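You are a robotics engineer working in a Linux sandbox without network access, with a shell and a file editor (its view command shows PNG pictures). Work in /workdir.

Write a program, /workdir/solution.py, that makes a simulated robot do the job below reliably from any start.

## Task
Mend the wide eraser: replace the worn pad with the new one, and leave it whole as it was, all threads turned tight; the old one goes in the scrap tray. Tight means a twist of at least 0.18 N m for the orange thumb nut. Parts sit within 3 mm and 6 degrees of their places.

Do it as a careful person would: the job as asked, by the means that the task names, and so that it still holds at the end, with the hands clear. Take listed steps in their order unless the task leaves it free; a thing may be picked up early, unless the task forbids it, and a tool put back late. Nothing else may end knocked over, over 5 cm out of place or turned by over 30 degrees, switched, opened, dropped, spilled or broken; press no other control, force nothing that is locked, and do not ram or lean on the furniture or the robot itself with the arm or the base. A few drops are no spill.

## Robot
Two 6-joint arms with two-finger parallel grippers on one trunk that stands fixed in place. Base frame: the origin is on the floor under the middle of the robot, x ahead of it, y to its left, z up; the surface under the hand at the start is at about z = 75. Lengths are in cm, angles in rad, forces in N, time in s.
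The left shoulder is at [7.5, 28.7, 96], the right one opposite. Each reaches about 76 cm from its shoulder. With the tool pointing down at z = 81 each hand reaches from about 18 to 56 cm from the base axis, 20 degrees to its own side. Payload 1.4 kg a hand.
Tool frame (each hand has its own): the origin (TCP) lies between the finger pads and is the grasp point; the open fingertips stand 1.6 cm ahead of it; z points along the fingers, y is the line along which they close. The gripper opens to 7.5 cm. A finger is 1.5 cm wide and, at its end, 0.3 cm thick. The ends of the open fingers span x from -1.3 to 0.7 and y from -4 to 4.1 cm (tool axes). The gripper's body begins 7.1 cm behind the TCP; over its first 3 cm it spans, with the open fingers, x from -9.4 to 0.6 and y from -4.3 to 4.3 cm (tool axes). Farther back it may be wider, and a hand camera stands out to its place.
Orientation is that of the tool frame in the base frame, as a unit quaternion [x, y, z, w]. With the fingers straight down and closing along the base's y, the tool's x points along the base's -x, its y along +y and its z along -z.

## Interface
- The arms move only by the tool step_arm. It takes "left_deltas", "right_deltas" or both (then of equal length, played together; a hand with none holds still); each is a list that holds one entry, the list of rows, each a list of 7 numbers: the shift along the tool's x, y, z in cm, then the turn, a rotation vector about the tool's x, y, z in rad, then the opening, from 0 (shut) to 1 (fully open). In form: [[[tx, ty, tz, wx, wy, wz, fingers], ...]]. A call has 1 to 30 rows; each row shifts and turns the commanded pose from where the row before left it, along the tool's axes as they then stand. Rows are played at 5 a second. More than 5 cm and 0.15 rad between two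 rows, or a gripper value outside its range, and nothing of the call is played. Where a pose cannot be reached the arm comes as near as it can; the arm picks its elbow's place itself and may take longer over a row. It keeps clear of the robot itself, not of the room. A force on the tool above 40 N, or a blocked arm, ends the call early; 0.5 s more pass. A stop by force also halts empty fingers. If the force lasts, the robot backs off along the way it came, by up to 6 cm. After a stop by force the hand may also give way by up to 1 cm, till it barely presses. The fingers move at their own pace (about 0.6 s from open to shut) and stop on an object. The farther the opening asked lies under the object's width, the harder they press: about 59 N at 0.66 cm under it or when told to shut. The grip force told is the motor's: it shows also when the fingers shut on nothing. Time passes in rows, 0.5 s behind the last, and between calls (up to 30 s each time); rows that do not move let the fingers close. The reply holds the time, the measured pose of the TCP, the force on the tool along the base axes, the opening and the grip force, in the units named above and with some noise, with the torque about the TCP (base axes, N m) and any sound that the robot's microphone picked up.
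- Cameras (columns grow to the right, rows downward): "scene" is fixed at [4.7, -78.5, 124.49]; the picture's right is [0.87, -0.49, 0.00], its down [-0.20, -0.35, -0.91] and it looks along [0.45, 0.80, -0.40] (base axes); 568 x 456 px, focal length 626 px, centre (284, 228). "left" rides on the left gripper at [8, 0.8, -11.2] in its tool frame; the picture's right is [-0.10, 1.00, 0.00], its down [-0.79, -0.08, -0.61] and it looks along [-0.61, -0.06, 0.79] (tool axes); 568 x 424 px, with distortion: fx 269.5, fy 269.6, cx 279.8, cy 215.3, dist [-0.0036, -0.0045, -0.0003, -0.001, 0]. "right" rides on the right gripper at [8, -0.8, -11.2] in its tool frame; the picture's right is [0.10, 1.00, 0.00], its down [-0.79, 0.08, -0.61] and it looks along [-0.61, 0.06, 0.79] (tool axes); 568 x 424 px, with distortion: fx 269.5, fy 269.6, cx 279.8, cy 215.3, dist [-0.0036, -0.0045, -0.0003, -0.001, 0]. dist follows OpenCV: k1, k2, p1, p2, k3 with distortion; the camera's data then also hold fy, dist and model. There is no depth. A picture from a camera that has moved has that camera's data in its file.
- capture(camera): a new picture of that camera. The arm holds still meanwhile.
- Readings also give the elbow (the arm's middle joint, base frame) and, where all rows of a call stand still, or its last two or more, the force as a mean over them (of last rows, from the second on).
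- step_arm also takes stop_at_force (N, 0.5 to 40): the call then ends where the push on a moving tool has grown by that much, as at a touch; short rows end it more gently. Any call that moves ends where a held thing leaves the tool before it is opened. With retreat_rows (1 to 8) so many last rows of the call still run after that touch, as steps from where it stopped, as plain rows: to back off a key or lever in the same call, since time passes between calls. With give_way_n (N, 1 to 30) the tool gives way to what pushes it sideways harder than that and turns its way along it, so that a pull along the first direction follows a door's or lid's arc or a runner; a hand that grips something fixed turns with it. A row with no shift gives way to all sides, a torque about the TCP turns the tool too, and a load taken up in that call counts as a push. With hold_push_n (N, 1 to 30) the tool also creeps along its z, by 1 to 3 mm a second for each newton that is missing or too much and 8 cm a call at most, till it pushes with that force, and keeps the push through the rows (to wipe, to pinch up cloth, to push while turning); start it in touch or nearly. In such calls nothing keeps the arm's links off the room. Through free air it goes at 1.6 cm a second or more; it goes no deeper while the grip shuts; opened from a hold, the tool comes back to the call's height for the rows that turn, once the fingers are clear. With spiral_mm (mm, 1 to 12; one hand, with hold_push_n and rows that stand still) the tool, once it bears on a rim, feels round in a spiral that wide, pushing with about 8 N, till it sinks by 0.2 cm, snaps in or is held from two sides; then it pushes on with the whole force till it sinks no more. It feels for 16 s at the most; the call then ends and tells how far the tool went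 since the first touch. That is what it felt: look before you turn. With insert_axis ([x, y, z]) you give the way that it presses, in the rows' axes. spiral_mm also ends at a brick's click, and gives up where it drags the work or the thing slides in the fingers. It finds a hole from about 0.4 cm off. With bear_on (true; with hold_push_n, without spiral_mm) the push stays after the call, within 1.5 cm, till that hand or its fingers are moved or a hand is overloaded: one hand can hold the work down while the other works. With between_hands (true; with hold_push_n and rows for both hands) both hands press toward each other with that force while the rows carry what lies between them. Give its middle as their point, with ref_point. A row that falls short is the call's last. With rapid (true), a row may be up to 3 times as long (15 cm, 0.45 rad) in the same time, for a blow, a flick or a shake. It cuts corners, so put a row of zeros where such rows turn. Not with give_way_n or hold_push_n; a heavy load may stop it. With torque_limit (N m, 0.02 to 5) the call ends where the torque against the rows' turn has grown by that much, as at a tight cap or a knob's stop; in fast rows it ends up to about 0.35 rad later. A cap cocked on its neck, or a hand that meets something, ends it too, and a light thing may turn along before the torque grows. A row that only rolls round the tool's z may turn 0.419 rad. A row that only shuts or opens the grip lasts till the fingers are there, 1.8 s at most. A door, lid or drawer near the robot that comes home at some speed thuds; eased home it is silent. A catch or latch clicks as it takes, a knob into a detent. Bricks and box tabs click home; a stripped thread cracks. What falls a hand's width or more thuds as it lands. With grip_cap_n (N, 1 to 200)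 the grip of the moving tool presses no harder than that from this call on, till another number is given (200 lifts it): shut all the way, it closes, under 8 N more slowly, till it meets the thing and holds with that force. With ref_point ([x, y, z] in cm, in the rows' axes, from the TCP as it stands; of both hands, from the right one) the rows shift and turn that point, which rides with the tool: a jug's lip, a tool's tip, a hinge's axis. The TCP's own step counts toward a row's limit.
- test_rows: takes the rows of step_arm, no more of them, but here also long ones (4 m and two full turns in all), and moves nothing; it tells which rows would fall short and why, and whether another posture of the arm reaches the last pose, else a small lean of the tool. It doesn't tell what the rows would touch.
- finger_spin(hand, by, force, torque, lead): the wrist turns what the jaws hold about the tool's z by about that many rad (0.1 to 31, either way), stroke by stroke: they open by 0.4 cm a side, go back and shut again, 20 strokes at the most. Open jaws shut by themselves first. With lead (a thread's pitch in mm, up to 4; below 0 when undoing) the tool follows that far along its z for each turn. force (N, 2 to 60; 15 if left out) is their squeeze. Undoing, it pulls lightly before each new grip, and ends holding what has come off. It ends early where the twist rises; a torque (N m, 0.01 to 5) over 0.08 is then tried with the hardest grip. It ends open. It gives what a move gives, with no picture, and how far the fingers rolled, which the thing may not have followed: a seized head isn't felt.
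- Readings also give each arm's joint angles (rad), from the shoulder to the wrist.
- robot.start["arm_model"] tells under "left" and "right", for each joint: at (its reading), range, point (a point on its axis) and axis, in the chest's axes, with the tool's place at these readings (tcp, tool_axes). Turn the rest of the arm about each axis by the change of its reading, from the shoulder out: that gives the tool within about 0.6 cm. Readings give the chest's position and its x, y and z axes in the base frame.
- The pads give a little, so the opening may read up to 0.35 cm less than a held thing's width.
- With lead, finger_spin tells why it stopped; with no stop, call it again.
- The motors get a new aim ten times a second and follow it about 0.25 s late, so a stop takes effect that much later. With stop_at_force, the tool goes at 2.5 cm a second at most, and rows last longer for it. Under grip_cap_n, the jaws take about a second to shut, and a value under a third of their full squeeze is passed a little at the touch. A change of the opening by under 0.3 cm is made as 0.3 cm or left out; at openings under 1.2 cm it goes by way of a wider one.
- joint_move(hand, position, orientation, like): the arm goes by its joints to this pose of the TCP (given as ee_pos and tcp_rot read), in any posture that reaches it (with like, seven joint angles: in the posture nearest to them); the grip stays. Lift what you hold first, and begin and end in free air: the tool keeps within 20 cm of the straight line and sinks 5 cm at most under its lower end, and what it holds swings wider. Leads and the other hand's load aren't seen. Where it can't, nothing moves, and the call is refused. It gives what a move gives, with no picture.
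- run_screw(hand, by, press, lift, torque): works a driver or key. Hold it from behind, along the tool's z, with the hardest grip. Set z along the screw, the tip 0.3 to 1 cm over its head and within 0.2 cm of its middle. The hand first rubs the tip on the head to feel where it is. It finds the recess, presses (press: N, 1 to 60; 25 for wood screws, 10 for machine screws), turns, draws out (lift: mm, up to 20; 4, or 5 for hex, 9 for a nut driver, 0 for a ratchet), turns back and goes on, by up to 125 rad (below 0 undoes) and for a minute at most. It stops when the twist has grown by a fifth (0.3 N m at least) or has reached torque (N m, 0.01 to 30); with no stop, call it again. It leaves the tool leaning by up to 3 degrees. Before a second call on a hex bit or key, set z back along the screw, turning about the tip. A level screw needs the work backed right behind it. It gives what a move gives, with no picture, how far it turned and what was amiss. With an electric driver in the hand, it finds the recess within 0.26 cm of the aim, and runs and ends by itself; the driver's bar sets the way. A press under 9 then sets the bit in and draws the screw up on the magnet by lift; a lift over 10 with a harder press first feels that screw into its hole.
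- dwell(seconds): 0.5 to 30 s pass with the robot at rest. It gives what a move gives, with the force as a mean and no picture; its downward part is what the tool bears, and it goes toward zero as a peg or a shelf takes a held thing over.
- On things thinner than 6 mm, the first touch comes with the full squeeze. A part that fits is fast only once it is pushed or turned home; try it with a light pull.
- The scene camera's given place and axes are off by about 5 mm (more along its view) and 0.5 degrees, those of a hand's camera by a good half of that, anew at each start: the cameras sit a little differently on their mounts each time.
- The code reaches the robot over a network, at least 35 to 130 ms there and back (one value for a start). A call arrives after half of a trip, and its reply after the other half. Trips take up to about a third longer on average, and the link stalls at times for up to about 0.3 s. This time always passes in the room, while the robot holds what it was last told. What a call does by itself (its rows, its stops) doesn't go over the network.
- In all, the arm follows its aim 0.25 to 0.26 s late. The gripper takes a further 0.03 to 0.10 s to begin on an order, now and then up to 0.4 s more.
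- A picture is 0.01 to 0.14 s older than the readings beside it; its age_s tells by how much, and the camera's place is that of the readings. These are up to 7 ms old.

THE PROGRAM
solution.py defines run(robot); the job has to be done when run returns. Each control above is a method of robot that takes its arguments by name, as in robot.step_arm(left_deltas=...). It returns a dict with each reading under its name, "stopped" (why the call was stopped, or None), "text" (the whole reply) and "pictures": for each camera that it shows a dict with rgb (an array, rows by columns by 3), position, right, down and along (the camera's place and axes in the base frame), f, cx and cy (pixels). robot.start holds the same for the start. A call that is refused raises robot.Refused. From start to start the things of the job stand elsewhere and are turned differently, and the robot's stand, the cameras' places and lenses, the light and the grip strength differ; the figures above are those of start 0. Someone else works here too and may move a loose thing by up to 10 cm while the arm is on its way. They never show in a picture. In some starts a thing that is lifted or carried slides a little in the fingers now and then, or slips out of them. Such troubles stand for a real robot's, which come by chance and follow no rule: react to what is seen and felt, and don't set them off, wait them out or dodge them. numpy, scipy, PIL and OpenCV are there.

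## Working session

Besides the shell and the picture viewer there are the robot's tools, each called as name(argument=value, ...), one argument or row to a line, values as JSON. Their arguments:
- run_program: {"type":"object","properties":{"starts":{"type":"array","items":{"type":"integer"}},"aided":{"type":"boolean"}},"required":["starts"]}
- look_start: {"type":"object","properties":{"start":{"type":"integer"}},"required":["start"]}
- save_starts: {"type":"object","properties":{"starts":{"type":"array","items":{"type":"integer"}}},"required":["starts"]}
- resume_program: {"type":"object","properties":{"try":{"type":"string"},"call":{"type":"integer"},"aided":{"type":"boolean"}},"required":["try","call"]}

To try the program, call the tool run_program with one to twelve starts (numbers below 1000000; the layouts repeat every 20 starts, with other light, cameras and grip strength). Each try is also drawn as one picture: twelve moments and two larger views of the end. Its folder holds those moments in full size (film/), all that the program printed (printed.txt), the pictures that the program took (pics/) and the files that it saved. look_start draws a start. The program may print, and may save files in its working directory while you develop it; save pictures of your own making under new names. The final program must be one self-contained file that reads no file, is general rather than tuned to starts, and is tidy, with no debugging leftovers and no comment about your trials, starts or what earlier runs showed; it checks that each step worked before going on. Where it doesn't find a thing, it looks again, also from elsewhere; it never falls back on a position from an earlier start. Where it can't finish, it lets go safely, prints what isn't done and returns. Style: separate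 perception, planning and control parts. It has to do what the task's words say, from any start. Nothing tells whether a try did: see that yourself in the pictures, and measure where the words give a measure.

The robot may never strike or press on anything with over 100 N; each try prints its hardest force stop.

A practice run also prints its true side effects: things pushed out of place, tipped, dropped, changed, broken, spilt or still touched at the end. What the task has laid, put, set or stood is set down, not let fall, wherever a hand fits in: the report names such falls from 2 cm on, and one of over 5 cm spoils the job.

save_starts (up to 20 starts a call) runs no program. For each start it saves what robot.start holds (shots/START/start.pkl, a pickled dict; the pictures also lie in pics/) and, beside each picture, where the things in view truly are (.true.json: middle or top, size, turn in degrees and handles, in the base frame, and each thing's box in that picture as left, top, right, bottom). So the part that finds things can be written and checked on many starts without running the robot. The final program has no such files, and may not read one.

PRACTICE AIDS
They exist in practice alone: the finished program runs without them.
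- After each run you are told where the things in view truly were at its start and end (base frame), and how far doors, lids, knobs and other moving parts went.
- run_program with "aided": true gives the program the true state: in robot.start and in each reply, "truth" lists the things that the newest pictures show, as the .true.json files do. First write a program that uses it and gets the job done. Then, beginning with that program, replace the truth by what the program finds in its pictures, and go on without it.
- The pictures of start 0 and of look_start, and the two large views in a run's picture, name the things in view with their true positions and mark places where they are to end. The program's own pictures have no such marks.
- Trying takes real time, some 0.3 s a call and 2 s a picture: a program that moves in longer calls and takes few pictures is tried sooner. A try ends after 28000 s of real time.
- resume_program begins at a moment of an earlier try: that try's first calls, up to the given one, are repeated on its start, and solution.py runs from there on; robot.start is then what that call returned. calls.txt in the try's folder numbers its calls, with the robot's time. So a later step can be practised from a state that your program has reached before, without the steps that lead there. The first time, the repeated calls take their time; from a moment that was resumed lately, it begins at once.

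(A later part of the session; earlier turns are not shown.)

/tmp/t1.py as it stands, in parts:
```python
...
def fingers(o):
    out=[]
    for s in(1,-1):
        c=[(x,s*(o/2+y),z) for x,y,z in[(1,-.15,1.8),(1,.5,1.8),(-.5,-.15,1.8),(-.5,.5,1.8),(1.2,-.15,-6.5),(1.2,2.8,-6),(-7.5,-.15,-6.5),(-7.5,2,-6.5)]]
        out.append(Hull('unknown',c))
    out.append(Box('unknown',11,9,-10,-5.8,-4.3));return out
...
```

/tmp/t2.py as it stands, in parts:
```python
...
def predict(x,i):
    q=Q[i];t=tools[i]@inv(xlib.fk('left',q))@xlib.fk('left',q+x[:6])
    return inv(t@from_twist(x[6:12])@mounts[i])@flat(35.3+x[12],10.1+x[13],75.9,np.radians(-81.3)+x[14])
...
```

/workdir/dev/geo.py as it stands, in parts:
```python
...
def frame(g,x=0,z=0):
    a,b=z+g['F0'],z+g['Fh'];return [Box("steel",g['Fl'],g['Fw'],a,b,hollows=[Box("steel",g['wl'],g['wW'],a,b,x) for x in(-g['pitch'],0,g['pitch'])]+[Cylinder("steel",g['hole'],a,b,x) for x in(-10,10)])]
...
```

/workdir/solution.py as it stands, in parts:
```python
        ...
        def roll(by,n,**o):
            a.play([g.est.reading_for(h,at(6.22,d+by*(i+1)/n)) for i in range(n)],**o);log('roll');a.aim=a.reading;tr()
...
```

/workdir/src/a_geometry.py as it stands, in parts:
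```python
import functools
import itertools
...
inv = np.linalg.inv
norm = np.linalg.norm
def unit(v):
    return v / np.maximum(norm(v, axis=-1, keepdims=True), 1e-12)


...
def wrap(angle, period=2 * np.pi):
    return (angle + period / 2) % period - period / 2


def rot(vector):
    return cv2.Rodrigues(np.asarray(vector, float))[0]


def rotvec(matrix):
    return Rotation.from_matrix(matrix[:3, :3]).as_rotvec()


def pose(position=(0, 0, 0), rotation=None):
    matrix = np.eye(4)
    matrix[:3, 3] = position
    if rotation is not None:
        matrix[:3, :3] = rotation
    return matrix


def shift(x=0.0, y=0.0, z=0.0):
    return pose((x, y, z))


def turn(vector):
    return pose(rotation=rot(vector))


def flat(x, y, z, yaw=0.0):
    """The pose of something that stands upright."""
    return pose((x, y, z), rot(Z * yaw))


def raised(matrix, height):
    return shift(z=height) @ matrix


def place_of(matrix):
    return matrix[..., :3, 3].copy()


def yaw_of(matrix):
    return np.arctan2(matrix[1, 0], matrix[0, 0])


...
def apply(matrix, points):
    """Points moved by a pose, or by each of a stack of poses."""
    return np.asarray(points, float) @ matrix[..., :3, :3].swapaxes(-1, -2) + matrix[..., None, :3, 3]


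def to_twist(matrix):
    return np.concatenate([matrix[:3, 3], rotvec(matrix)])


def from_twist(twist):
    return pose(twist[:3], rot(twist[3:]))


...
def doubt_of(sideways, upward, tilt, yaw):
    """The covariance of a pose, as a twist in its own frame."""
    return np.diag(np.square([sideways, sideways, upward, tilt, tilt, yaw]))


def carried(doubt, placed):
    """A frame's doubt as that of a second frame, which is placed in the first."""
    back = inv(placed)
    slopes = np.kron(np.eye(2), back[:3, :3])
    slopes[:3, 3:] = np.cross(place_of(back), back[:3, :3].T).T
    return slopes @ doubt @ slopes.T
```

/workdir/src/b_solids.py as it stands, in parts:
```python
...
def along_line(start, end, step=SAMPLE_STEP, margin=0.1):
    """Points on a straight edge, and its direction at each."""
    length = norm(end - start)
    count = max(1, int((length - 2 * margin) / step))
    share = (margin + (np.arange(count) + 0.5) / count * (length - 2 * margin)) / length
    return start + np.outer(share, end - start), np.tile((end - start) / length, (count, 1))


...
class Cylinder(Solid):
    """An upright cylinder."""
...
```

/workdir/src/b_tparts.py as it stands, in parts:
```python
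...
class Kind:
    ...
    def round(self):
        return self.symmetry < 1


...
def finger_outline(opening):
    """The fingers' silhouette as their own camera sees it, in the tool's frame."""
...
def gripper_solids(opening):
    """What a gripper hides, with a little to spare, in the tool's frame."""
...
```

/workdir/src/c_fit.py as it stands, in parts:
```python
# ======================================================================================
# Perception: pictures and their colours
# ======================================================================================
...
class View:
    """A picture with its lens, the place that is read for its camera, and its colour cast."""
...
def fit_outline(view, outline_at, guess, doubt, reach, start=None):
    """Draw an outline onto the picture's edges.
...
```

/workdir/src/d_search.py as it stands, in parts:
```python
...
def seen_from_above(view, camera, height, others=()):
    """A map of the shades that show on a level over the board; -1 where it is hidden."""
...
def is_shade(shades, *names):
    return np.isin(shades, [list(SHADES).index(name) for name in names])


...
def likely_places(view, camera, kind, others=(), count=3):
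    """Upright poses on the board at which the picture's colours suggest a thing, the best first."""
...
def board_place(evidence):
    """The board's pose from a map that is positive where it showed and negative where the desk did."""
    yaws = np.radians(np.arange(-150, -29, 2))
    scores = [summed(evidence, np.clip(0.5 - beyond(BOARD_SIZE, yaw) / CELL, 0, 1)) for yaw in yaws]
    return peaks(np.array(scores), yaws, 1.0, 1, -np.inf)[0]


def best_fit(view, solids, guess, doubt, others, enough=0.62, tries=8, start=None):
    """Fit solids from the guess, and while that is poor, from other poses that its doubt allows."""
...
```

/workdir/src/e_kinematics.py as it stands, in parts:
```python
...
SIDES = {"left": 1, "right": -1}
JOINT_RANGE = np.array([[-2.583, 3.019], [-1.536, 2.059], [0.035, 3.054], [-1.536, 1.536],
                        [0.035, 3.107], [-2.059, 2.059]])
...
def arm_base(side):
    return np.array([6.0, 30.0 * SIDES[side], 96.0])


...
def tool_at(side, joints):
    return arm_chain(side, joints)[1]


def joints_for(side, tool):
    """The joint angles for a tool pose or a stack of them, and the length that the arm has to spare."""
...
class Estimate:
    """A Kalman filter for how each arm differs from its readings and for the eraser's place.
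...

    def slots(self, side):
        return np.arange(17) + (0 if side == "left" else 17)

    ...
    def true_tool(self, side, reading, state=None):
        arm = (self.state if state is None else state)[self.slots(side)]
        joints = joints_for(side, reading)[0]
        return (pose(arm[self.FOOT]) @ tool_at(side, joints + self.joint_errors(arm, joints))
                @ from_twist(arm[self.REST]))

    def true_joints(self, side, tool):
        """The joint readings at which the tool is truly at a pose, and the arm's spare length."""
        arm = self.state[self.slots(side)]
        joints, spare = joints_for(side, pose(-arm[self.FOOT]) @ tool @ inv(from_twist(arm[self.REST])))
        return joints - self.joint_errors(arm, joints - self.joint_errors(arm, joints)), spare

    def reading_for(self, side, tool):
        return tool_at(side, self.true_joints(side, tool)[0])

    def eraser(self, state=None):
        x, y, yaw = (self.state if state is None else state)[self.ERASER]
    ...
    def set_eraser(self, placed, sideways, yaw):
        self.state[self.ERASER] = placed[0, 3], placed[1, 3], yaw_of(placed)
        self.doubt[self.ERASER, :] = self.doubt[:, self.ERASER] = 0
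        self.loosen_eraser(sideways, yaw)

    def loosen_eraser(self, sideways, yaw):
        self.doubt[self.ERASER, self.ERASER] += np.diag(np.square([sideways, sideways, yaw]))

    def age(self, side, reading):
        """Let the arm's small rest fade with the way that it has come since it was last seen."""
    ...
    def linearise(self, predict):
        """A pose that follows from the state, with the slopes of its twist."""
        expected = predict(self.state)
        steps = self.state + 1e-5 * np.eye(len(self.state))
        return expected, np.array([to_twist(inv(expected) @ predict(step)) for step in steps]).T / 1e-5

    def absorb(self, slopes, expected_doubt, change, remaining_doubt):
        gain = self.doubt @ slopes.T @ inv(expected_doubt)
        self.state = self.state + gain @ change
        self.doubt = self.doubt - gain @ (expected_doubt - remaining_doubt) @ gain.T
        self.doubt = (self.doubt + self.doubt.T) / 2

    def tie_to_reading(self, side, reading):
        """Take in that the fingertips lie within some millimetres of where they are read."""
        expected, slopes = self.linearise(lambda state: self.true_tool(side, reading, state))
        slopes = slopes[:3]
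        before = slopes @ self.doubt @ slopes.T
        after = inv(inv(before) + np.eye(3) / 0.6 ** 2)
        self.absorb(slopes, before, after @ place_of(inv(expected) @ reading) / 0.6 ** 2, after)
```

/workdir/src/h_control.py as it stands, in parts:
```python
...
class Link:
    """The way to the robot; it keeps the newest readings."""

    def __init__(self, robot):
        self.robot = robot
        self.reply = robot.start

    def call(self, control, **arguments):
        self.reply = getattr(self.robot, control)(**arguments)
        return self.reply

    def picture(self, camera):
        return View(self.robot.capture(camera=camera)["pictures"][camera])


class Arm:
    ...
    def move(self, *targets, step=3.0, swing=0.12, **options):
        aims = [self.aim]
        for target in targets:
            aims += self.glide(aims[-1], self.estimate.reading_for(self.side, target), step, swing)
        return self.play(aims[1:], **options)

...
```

```bash
cd /workdir && cat > src/f_world.py <<'E'


# ======================================================================================
# Perception: what is known of the room
# ======================================================================================


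class Link:
    """The way to the robot; it keeps the newest readings."""

    def __init__(self, robot):
        self.robot, self.reply = robot, robot.start

    def call(self, control, **arguments):
        self.reply = getattr(self.robot, control)(**arguments)
        return self.reply

    def picture(self, camera):
        return self.robot.capture(camera=camera)["pictures"][camera]

    def read(self, side, name):
        return self.reply[f"{side}_{name}"]

    def reading(self, side):
        return pose(self.read(side, "ee_pos"), Rotation.from_quat(self.read(side, "tcp_rot")).as_matrix())


@dataclass(eq=False)
class Thing:
    """A thing with its pose on what holds it: the eraser, the board, a hand, or None if unknown."""
    kind: Kind
    seat: np.ndarray = None
    holder: str = None
    placed: np.ndarray = None
    doubt: np.ndarray = None

    def put(self, holder, placed, doubt=None):
        self.holder, self.placed, self.doubt = holder, placed, doubt

    def seated(self):
        self.put("eraser", self.seat)
        return self


@dataclass
class Match:
    """A fit together with what the estimate had expected of it."""
    fit: Fit
    guess: np.ndarray
    slopes: np.ndarray
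    doubt: np.ndarray


ON_BOARD = doubt_of(0.5, 0.03, 0.004, 0.06)
JUST_FOUND = doubt_of(1.0, 0.03, 0.004, 0.25)
IN_JAWS = np.diag(np.square([0.15, 0.03, 0.13, 0.005, 0.015, 0.005]))
SLID_IN_JAWS = np.diag(np.square([0.35, 0.03, 0.5, 0.005, 0.12, 0.005]))
PINCH = shift(z=1.1)


class World:
    """Follows the hands, the eraser and its parts through the pictures."""

    def __init__(self, link):
        self.link, self.estimate = link, Estimate()
        self.nuts = [Thing(NUT, shift(x, 0, NUT_SEAT)).seated() for x in STUDS]
        self.washers = [Thing(WASHER, shift(x, 0, WASHER_SEAT)).seated() for x in STUDS]
        self.outer_pads = [Thing(NEW_PAD, shift(x, 0, PAD_SEAT)).seated() for x in POCKETS[::2]]
        self.frame = Thing(FRAME, shift(z=FRAME_SEAT)).seated()
        self.worn_pad, self.new_pad = Thing(WORN_PAD, shift(z=PAD_SEAT)).seated(), Thing(NEW_PAD, shift(z=PAD_SEAT))
        self.tray = Thing(TRAY)
        self.things = [*self.nuts, *self.washers, *self.outer_pads, self.frame, self.worn_pad, self.new_pad, self.tray]
        self.board, self.ground = None, np.zeros(GRID.shape[:2])
        self.eraser_known = self.eraser_in_view = False
        self.tints, self.mounts, self.grasps = {}, {}, {}
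        self.view = self.eye = None
        for side in SIDES:
            self.estimate.tie_to_reading(side, link.reading(side))
            self.mounts[side] = self.find_mount(side)

    def find_mount(self, side):
        """Where a camera truly sits on its hand, from how it sees the fingers."""
        view = self.develop(side, self.link.reply["pictures"][side])
        told = inv(self.link.reading(side)) @ view.camera
        outline = finger_outline(self.link.read(side, "opening"))
        fit = fit_outline(view, lambda _: outline, inv(told), carried(doubt_of(0.3, 0.3, 0.004, 0.004), inv(told)), 20)
        return inv(fit.placed) if fit.score > 0.5 else told

    def develop(self, camera, picture):
        self.view, self.eye = View(picture, self.tints.get(camera)), camera
        self.tints.setdefault(camera, self.view.board_tint)
        return self.view

    def tool(self, side, state=None):
        return self.estimate.true_tool(side, self.link.reading(side), state)

    def camera(self, state=None):
        """The true pose of the camera that took the newest picture."""
        return self.tool(self.eye, state) @ self.mounts[self.eye] if self.eye in SIDES else self.view.camera

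    @property
    def eraser(self):
        return self.estimate.eraser()

    def held_by(self, side):
        return next((thing for thing in self.things if thing.holder == side), None)

    def pose_of(self, thing):
        if thing.holder in SIDES:
            return self.tool(thing.holder) @ thing.placed
        return self.eraser @ thing.placed if thing.holder == "eraser" else thing.placed

    def eraser_solids(self, without=()):
        parts = [thing for thing in self.things if thing.holder == "eraser" and thing not in without]
        return BODY.solids() + [solid for part in parts for solid in part.kind.solids(*part.placed[[0, 2], 3].round(1))]

    def bodies(self, without=(), hands=True):
        """All that is known to be there, as (solids, pose) pairs."""
        bodies = [(thing.kind.solids(), self.pose_of(thing)) for thing in self.things
                  if thing not in without and (thing.holder == "board" or hands and thing.holder in SIDES)]
        if self.eraser_known and BODY not in without:
            bodies.append((self.eraser_solids(without), self.eraser))
        if hands:
            bodies += [(gripper_solids(round(self.link.read(side, "opening"), 1)), self.tool(side)) for side in SIDES]
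        return bodies

    def hiding(self, *without):
        """What may hide a thing in the newest picture, in its camera's frame."""
        back = inv(self.camera())
        return [(solids, back @ placed) for solids, placed in self.bodies(without)]

    def match(self, solids, place, doubt, others, **options):
        """Fit solids that should lie at place(state), give or take doubt."""
        guess, slopes = self.estimate.linearise(lambda state: inv(self.camera(state)) @ place(state))
        doubt = doubt + slopes @ self.estimate.doubt @ slopes.T
        if self.eye not in SIDES:
            doubt = doubt + doubt_of(0.8, 0.6, 0.01, 0.01)
        return Match(best_fit(self.view, solids, guess, doubt, others, **options), guess, slopes, doubt)

    def take_in(self, match):
        self.estimate.absorb(match.slopes, match.doubt, to_twist(inv(match.guess) @ match.fit.placed), match.fit.doubt)

    def look(self, camera):
        """Take a picture and learn from it where the hand, what it holds and the eraser are."""
        self.study(camera, self.link.picture(camera))

    def study(self, camera, picture):
        self.develop(camera, picture)
        if camera in SIDES:
            self.estimate.age(camera, self.link.reading(camera))
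            self.follow_held()
        self.eraser_in_view = self.follow_eraser() if self.eraser_known else self.find_eraser()

    def follow_eraser(self):
        """Tells whether the eraser shows; if it is not quite where it was, it is sought more widely."""
        self.estimate.loosen_eraser(0.02, 0.001)
        solids, others = self.eraser_solids(), self.hiding(BODY)
        match = self.match(solids, self.estimate.eraser, 1e-8 * np.eye(6), others, tries=4)
        if match.fit.support < 30:
            return False
        if match.fit.score < 0.56 and match.fit.support > 90:
            before = copy.deepcopy(self.estimate)
            self.estimate.loosen_eraser(0.7, 0.06)
            wider = self.match(solids, self.estimate.eraser, 1e-8 * np.eye(6), others, tries=12)
            if wider.fit.score > max(match.fit.score + 0.08, 0.5) and wider.fit.support > 70:
                match = wider
            else:
                self.estimate.restore(before)
        if match.fit.score < 0.42:
            return self.find_eraser()
        self.take_in(match)
        return True

    def find_eraser(self):
        solids, others, before = self.eraser_solids(), self.hiding(BODY), copy.deepcopy(self.estimate)
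        found = []
        for place in likely_places(self.view, self.camera(), BODY, others, 2):
            for along in (0.0, -2.0, 2.0):
                half_turns = np.round((yaw_of(before.eraser()) - yaw_of(place)) / np.pi)
                self.estimate.set_eraser(place @ flat(along, 0, 0, np.pi * half_turns), 1.5, 0.1)
                match = self.match(solids, self.estimate.eraser, 1e-8 * np.eye(6), others, tries=4)
                if match.fit.score > 0.6 and match.fit.support > 120:
                    self.take_in(match)
                    found.append((match.fit.merit, copy.deepcopy(self.estimate)))
                self.estimate.restore(before)
        if found:
            self.estimate.restore(max(found, key=lambda entry: entry[0])[1])
            self.estimate.loosen_eraser(0.3, 0.01)
            self.eraser_known = True
        return bool(found)

    def grasped(self, thing, side, grip):
        """The jaws have centred and squared a thing, which was to be gripped with the tool at grip."""
        off = to_twist(inv(self.tool(side) @ PINCH) @ self.pose_of(thing) @ grip @ PINCH) * [1, 0, 1, 0, 1, 0]
        self.grasps[side] = PINCH @ from_twist(off) @ inv(grip @ PINCH)
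        thing.put(side, self.grasps[side])

    def follow_held(self):
        thing, mount = self.held_by(self.eye), self.mounts[self.eye]
        if thing is None:
            return
        grasp, others = self.grasps[self.eye], self.hiding(thing)
        firm, slid = (carried(doubt, inv(PINCH) @ grasp) for doubt in (IN_JAWS, SLID_IN_JAWS))
        fit = best_fit(self.view, thing.kind.solids(), inv(mount) @ grasp, firm, others, tries=3)
        off = to_twist(inv(grasp) @ mount @ fit.placed)
        if fit.score < 0.55 or off @ inv(firm) @ off > 9:
            wider = best_fit(self.view, thing.kind.solids(), inv(mount) @ grasp, slid, others, 0.7, 14)
            if wider.score > max(fit.score + 0.04, 0.52):
                fit, self.grasps[self.eye] = wider, mount @ wider.placed
        if fit.score > 0.42:
            thing.placed = mount @ fit.placed

    def follow(self, thing):
        """Find a loose thing in the newest picture: where it was, or else anywhere on the board."""
        others = self.hiding(thing)
        if thing.holder == "board" and self.settle_on(thing, [thing.placed], thing.doubt, others, 0.55):
            return True
        places = [place for place in likely_places(self.view, self.camera(), thing.kind, others)
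                  if self.board is None or self.over_edge(place_of(place)) < 1]
        turns = (0.0,) if thing.kind.round or thing.kind is FRAME else (0.0, np.pi / 2)
        return self.settle_on(thing, [place @ turn(Z * by) for place in places for by in turns], JUST_FOUND, others, 0.6)

    def settle_on(self, thing, places, doubt, others, least):
        """Take the best fit of a thing near one of places, if it is good enough."""
        matches = [self.match(thing.kind.solids(), lambda _, place=place: place, doubt, others, tries=4) for place in places]
        matches = [match for match in matches if match.fit.score > least and match.fit.support > 14 + thing.kind.size[0] * 4]
        if not matches:
            return False
        match = max(matches, key=lambda match: match.fit.merit)
        if thing.kind is not TRAY:
            self.take_in(match)
        seen = self.camera() @ match.fit.placed
        yaw = yaw_of(seen)
        if thing.holder == "board":
            yaw = yaw_of(thing.placed) + (0 if thing.kind.round else wrap(yaw - yaw_of(thing.placed), np.pi))
        thing.put("board", flat(*seen[:2, 3], BOARD_Z, yaw), ON_BOARD)
        return True

    def offset_from_seat(self, thing):
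        """How a part that should be on the eraser lies against its place, or None if it does not show there."""
        fit = self.match(thing.kind.solids(), lambda state: self.estimate.eraser(state) @ thing.placed,
                         doubt_of(0.15, 0.2, 0.05, 0.04), self.hiding(thing), enough=0.75).fit
        if fit.score < 0.5 or fit.support < 12:
            return None
        return inv(self.eraser @ thing.placed) @ self.camera() @ fit.placed

    def map_board(self):
        shades = seen_from_above(self.view, self.camera(), 0.0, self.hiding())
        self.ground += 1.0 * is_shade(shades, "board") - is_shade(shades, "wood") - 0.3 * is_shade(shades, "grey")
        self.board = board_place(np.clip(self.ground, -1, 1))

    def over_edge(self, points):
        """How far points lie outside the board."""
        return (np.abs(apply(inv(self.board), points)[..., :2]) - np.array(BOARD_SIZE) / 2).max(axis=-1)
E
python3 - <<'E'
s=open('/workdir/src/a_geometry.py').read()
s=s.replace("import functools","import copy\nimport functools")
open('/workdir/src/a_geometry.py','w').write(s)
s=open('/workdir/src/e_kinematics.py').read()
s=s.replace('''    def slots(self, side):''','''    def restore(self, other):
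        self.state, self.doubt = other.state.copy(), other.doubt.copy()

    def slots(self, side):''').replace('''    def reading_for(self, side, tool):
        return tool_at(side, self.true_joints(side, tool)[0])

''','')
s=s.replace('''        steps = self.state + 1e-5 * np.eye(len(self.state))
        return expected, np.array([to_twist(inv(expected) @ predict(step)) for step in steps]).T / 1e-5''','''        moved = inv(expected) @ np.array([predict(state) for state in self.state + 1e-6 * np.eye(len(self.state))])
        return expected, np.array([*place_of(moved).T, moved[:, 2, 1], moved[:, 0, 2], moved[:, 1, 0]]) / 1e-6''')
open('/workdir/src/e_kinematics.py','w').write(s)
E
cat > src/g_plan.py <<'E'


# ======================================================================================
# Planning: room for the hands
# ======================================================================================

DOWN = np.diag([-1.0, 1.0, -1.0])
TILTS = (0.0, 0.17, 0.33, 0.48, 0.62, -0.17, -0.33)
JOINT_STIFFNESS = np.array([80.0, 80.0, 80.0, 10.0, 10.0, 10.0])
PRESS = 15.0
FINGERTIPS = np.array([(0.64, 0.0, 1.57), (-0.45, 0.0, 1.57)])


def facing(heading, tilt=0.0):
    """The tool's axes with the fingers down and the camera behind them, then tilted to point along heading."""
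    return rot(Z * heading) @ rot(-Y * tilt) @ DOWN


def heading_of(tool):
    return np.arctan2(-tool[0, 1], tool[1, 1])


def bearing_of(side, point):
    way = point - arm_base(side)
    return np.arctan2(way[1], way[0])


def grip_on(kind, heading, tilt):
    """The tool's pose in the frame of a thing that it grips."""
    axes = facing(heading, tilt)
    pinch = axes @ [0.1 + 0.5 * tilt, 0.0, 1.2]
    return pose((-pinch[0], -pinch[1], kind.tip_height - (FINGERTIPS @ axes[2]).min()), axes)


def opening_for(kind):
    return min(kind.across + 2.1, FULL_OPENING)


@functools.lru_cache(maxsize=None)
def hand_points(opening):
    """Points on the underside of the fingers, the gripper's body and the camera, in the tool's frame."""
    points = []
    for z in (1.57, 1.0, 0.35, -0.4, -1.2, -2.0, -3.0, -4.0, -5.5):
        wing = np.interp(z, (-5.5, -1.55, 0.35, 1.57), (-5.6, -2.8, -1.56, -0.45))
        thick = np.interp(z, (-5.5, -0.95, 1.57), (2.4, 0.7, 0.3))
        points += [(x, side * (opening / 2 + y), z) for x in np.linspace(wing, 0.7, 3) for y in (0, thick) for side in (1, -1)]
    points += itertools.product(np.linspace(-9.4, 0.8, 7), np.linspace(-4.5, 4.5, 6), [-6.9])
    points += itertools.product((5.5, 8.0, 10.5), (-2.8, 0.0, 2.8), (-9.6, -13.0))
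    return np.array(points)


def underside(kind):
    """Points on the lower edges of a thing."""
    length, width = np.array(kind.size[:2]) / 2
    if kind.round:
        return length * Cylinder.fan(10)
    corners = np.array([(length, width, 0), (-length, width, 0), (-length, -width, 0), (length, -width, 0)])
    return np.vstack([corners, *(along_line(a, b, 0.9)[0] for a, b in zip(corners, np.roll(corners, 1, axis=0)))])


class Terrain:
    """A map of how high things stand, each widened by spare.

    Beside the board it rises, most steeply behind it, to keep the hands off what stands there."""

    STEP, CORNER = 0.25, np.array([-4.0, -72.0])
    CELLS = CORNER + STEP * np.mgrid[:576, :352][::-1].transpose(1, 2, 0)

    def __init__(self, bodies, board, spare):
        self.heights = np.full(self.CELLS.shape[:2], BOARD_Z, np.float32)
        for solids, placed in bodies:
            for solid in solids:
                layer = np.zeros_like(self.heights)
                self.paint(layer, apply(placed, solid.corners), np.max)
                for hollow in solid.hollows:
                    self.paint(layer, apply(placed, hollow.corners), np.min)
                np.maximum(self.heights, layer, out=self.heights)
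        reach = 2 * round(spare / self.STEP) + 1
        self.heights = cv2.dilate(self.heights, cv2.getStructuringElement(cv2.MORPH_ELLIPSE, (reach, reach)))
        if board is not None:
            along, across = np.moveaxis((self.CELLS - board[:2, 3]) @ board[:2, :2], -1, 0)
            behind = across * np.sign(board[0, 1]) - BOARD_SIZE[1] / 2
            aside = np.maximum(np.abs(along) - BOARD_SIZE[0] / 2, np.abs(across) - BOARD_SIZE[1] / 2)
            rise = np.maximum(np.minimum(1.7 * (behind - 2), 28), np.minimum(0.6 * (aside - 2), 10))
            self.heights = np.maximum(self.heights, BOARD_Z + rise)

    def paint(self, layer, corners, pick):
        cells = np.round((corners[:, :2] - self.CORNER) / self.STEP).astype(np.int32)
        cv2.fillConvexPoly(layer, cv2.convexHull(cells), float(pick(corners[:, 2])))

    def headroom(self, poses, points):
        """For each pose, how far the lowest of points that ride on it is over what stands below."""
        moved = apply(poses, points)
        cells = np.clip(np.round((moved[..., :2] - self.CORNER) / self.STEP), 0, np.array(self.heights.shape[::-1]) - 1).astype(int)
        return (moved[..., 2] - self.heights[cells[..., 1], cells[..., 0]]).min(axis=-1)


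def joint_slack(joints):
    return np.minimum(joints - JOINT_RANGE[:, 0], JOINT_RANGE[:, 1] - joints).min(axis=-1)


def pressing(side, joints, force):
    """The joint angles to ask for, so that the soft arm at joints bears straight down with a force."""
    drops = [(tool_at(side, joints + step) @ PINCH - tool_at(side, joints) @ PINCH)[2, 3] for step in 1e-5 * np.eye(6)]
    return joints - force * np.array(drops) / 1e-3 / JOINT_STIFFNESS


# ======================================================================================
# Planning: which hand does what, and along which way
# ======================================================================================


@dataclass
class Move:
    """A hand, its grip on a thing, and the pose to which it brings the thing."""
    side: str
    grip: np.ndarray
    goal: np.ndarray


@dataclass
class Sweep:
    """The headings between which a hand can turn a nut."""
    side: str
    tilt: float
    low: float
    high: float


@dataclass
class Goals:
    """Poses that a thing may be brought to, with what speaks against each."""
    poses: np.ndarray
    costs: np.ndarray


class Planner:
    def __init__(self, world):
        self.world = world
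        self.reserved = []

    def terrain(self, spare, *without, extra=()):
        return Terrain([*self.world.bodies(without, hands=False), *extra], self.world.board, spare)

    def strain(self, side, tools):
        """What speaks against each tool pose; infinite where the arm cannot take it."""
        joints, spare = self.world.estimate.true_joints(side, tools)
        slack = np.minimum(joint_slack(joints), spare / 6)
        camera = place_of(tools @ self.world.mounts[side])
        cramped = np.maximum(20 - norm(camera[..., :2] * [1, 0.6], axis=-1), 0) / 5 + np.maximum(spare - 24, 0) / 8
        cost = 0.03 / np.maximum(slack, 0.01) + 0.1 * np.abs(joints[..., 5]) + cramped ** 2
        return np.where(slack > 0.04, cost, np.inf)

    def joints(self, side, tool):
        """The joint readings for a true tool pose; where the wrist lacks range the tool leans outward."""
        for _ in range(15):
            joints, spare = self.world.estimate.true_joints(side, tool)
            lack = max(joints[3] - JOINT_RANGE[3, 1] + 0.025, (0.2 - spare) / 10)
            if lack < 0.002:
                break
            axis = rot(Z * bearing_of(side, place_of(tool))) @ -Y
            tool = pose(place_of(tool), rot(axis * min(0.4 * lack, 0.08)) @ tool[:3, :3])
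        return np.clip(joints, JOINT_RANGE[:, 0] + 0.02, JOINT_RANGE[:, 1] - 0.02)

    def glide(self, side, start, end, step, swing=0.12):
        """Poses from start to end, straight in space and turning the way that the wrist can."""
        change = joints_for(side, end)[0] - joints_for(side, start)[0]
        turned = SIDES[side] * (change[5] - change[0])
        turned += wrap(heading_of(end) - heading_of(start) - turned)
        lean = rotvec((rot(Z * turned) @ start[:3, :3]).T @ end[:3, :3])
        way = place_of(end) - place_of(start)
        count = int(np.ceil(max(norm(way) / step, (abs(turned) + norm(lean)) / swing, 1e-6)))
        return np.array([pose(place_of(start) + s * way, rot(Z * s * turned) @ start[:3, :3] @ rot(s * lean))
                         for s in np.linspace(0, 1, count + 1)])

    def route(self, side, end, opening):
        """Poses that take the hand over all that stands on its way; what it carries is kept low."""
        start, load = self.world.tool(side), self.world.held_by(side)
        points = hand_points(round(opening, 1))
        if load:
            points = np.vstack([points, apply(load.placed, underside(load.kind))])
        line = self.glide(side, start, end, 1.3 if load else 3.5, 0.1 if load else 0.25)
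        needed = (0.9 if load else 1.5) - self.terrain(1.3 if load else 2.5).headroom(line, points)
        if not load:
            needed = np.maximum(needed, BOARD_Z + 7.0 - apply(line, points)[..., 2].min(axis=1))
        heights = np.pad(line[:, 2, 3] + needed, 1, "edge")
        heights = np.max([heights[:-2], heights[1:-1], heights[2:], line[:, 2, 3] * (not load)], axis=0)
        heights = np.minimum(np.maximum.accumulate(np.maximum(heights, [start[2, 3]] + [0] * (len(line) - 1))),
                             np.maximum.accumulate(np.maximum(heights[::-1], [end[2, 3]] + [0] * (len(line) - 1)))[::-1])
        line[:, 2, 3] = heights
        corners = [start, *line, end]
        return [tool for a, b in zip(corners, corners[1:]) if norm(a - b) > 0.01
                for tool in self.glide(side, a, b, 1.6 if load else 3.8, 0.3)[1:]]

    def rest_pose(self, side):
        return pose((23.0, 39.0 * SIDES[side], 100.0), facing(0.3 * SIDES[side]))

    def viewpoints(self, point, distance, sides=tuple(SIDES), heading=None):
        """Hands and poses from which a point shows beyond the fingertips, the easiest first."""
        terrain, options = self.terrain(3.0), []
        for side, swing, tilt in itertools.product(sides, np.arange(-1.6, 1.7, 0.4), (0.0, 0.2, 0.4, 0.6, -0.2)):
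            facing_to = bearing_of(side, point) + swing
            axes = facing(facing_to, tilt)
            tool = pose(point - axes @ apply(self.world.mounts[side], distance * unit(np.array([0, -0.33, 1])))[0], axes)
            cost = self.strain(side, tool) + abs(tilt) + (0 if heading is None else abs(wrap(facing_to - heading)))
            if np.isfinite(cost) and terrain.headroom(tool, hand_points(FULL_OPENING)) > 2.5:
                options.append((cost, side, tool))
        return [option[1:] for option in sorted(options, key=lambda option: option[0])]

    def sweeps(self, nut):
        """Ways to turn a nut, those with the longest strokes first."""
        stud, terrain, options = place_of(self.world.eraser @ nut.seat), self.terrain(0.3, nut), []
        for side, tilt in itertools.product(SIDES, TILTS):
            headings = bearing_of(side, stud) + np.arange(-2.3, 2.35, 0.1)
            tools = np.array([pose(stud) @ grip_on(NUT, heading, tilt) for heading in headings])
            costs = self.strain(side, tools) + self.strain(side, raised(tools, 2.0))
            joints = self.world.estimate.true_joints(side, tools)[0]
            usable = [np.isfinite(cost) and room > 0 and joint_slack(pressing(side, angles, 1.3 * PRESS)) > 0.03
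                      for cost, room, angles in zip(costs, terrain.headroom(tools, hand_points(4.4)), joints)]
            run = longest_run(usable)[1:-1]
            if len(run) > 6:
                low, high = headings[run[[0, -1]]]
                options.append((4 / (high - low) + 2 * abs(tilt) + 0.5 * np.median(costs[run]), Sweep(side, tilt, low, high)))
        return [sweep for _, sweep in sorted(options, key=lambda option: option[0])]

    def effort(self, side, kind, tools, terrain):
        """What speaks against taking up or letting go of a thing with the tool at each of tools."""
        costs = self.strain(side, tools) + 0.5 * self.strain(side, raised(tools, 4.5))
        for opening in (kind.across, opening_for(kind)):
            usable = np.flatnonzero(np.isfinite(costs))
            costs[usable[terrain.headroom(tools[usable], hand_points(opening)) < -0.03]] = np.inf
        return costs

    @staticmethod
    def grips(kind, tilt):
        return np.array([grip_on(kind, heading, tilt) for heading in np.arange(0, 2 * np.pi - 0.01, kind.symmetry)])

    def moves(self, thing, goals):
        """Ways to bring a thing to one of goals, the easiest first."""
        start, terrain, options = self.world.pose_of(thing), self.terrain(0.35, thing), []
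        if thing.holder in SIDES:
            takes = [(0.0, thing.holder, inv(thing.placed))]
        else:
            takes = []
            for side, tilt in itertools.product(SIDES, TILTS):
                grips = self.grips(thing.kind, tilt)
                costs = self.effort(side, thing.kind, start @ grips, terrain) + 2 * abs(tilt) + (tilt < 0) * 0.3
                takes += [(costs[k], side, grips[k]) for k in np.argsort(costs)[:2] if np.isfinite(costs[k])]
        for cost, side, grip in takes:
            costs = cost + goals.costs + self.effort(side, thing.kind, goals.poses @ grip, terrain)
            costs += 0.05 * np.arccos(np.clip(goals.poses[:, :3, 0] @ start[:3, 0], -1, 1))
            options += [(costs[k], Move(side, grip, goals.poses[k])) for k in np.argsort(costs)[:3] if np.isfinite(costs[k])]
        return [move for _, move in sorted(options, key=lambda option: option[0])]

    def seat_goals(self, thing):
        yaws = [0.0] if thing.kind is FRAME else np.arange(0, 2 * np.pi - 0.01, thing.kind.symmetry)
        poses = np.array([self.world.eraser @ thing.seat @ turn(Z * yaw) for yaw in yaws])
        return Goals(poses, np.zeros(len(poses)))

    def tray_goals(self):
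        spots = list(itertools.product((-2.0, 0.0, 2.0), (-1.5, 0.0, 1.5), [TRAY_FLOOR], np.arange(12) * np.pi / 6))
        return Goals(np.array([self.world.tray.placed @ flat(*spot) for spot in spots]), 0.25 * norm(np.array(spots)[:, :2], axis=1))

    def parking_goals(self, thing, within=16.0):
        """Free places on the board near a thing."""
        start, kind = self.world.pose_of(thing), thing.kind
        steps = np.arange(-within, within + 0.1, within / 8)
        yaws = np.arange(-0.9, 1.0, 0.3) if kind is FRAME else np.arange(-6, 6) * np.pi / 6
        turned = np.array([flat(*start[:2, 3], BOARD_Z, yaw_of(start) + yaw) for yaw in yaws])
        shifts = np.array([shift(x, y) for x, y in itertools.product(steps, steps)])
        poses = (shifts[:, None] @ turned).reshape(-1, 4, 4)
        costs = 0.06 * norm(shifts[:, :2, 3], axis=1)[:, None] + (0.8 if kind is FRAME else 0.0) * np.abs(yaws)
        reserved = self.reserved if kind is not FRAME else ()
        free = self.terrain(1.4 if kind is FRAME else 2.4, thing, extra=reserved).headroom(poses, underside(kind)) > -0.1
        free &= self.world.over_edge(apply(poses, underside(kind))).max(axis=1) < (-1.0 if kind is FRAME else -3.0)
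        for pad in (other for other in self.world.things if other is not thing and other.holder == "board"):
            if pad.kind in (NEW_PAD, WORN_PAD):
                free &= norm(apply(poses, underside(kind))[..., :2] - pad.placed[:2, 3], axis=-1).min(axis=1) > 5.0
        return Goals(poses[free], costs.ravel()[free])

    def relay_goals(self, thing, goals):
        """Places on the board from which some hand can bring a thing on to goals."""
        places, terrain = self.parking_goals(thing, 28.0), self.terrain(0.35, thing)
        onward = np.full(len(places.poses), np.inf)
        for side, tilt in itertools.product(SIDES, TILTS[:4]):
            for grip in self.grips(thing.kind, tilt)[::6 if thing.kind.round else 1]:
                last = (goals.costs + self.effort(side, thing.kind, goals.poses @ grip, terrain)).min() + 2 * tilt
                if np.isfinite(last):
                    onward = np.minimum(onward, last + self.effort(side, thing.kind, places.poses @ grip, terrain))
        return Goals(places.poses, 0.3 * places.costs + onward)

    def reserve_for(self, thing):
        """Keep a parking place free for a thing that comes off later."""
        seated = [part for part in (*self.world.nuts, *self.world.washers) if part.holder == "eraser"]
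        self.reserved = [(thing.kind.solids(), move.goal) for move in self.moves(thing, self.parking_goals(thing))[:1]]


def longest_run(flags):
    """The indices of the longest unbroken series of true flags."""
    runs = [list(group) for flag, group in itertools.groupby(range(len(flags)), lambda k: bool(flags[k])) if flag]
    return np.array(max(runs, key=len, default=[]), int)
E
sed -i '/seated = \[part for part in/d' src/g_plan.py
```

```text
(no output)
```

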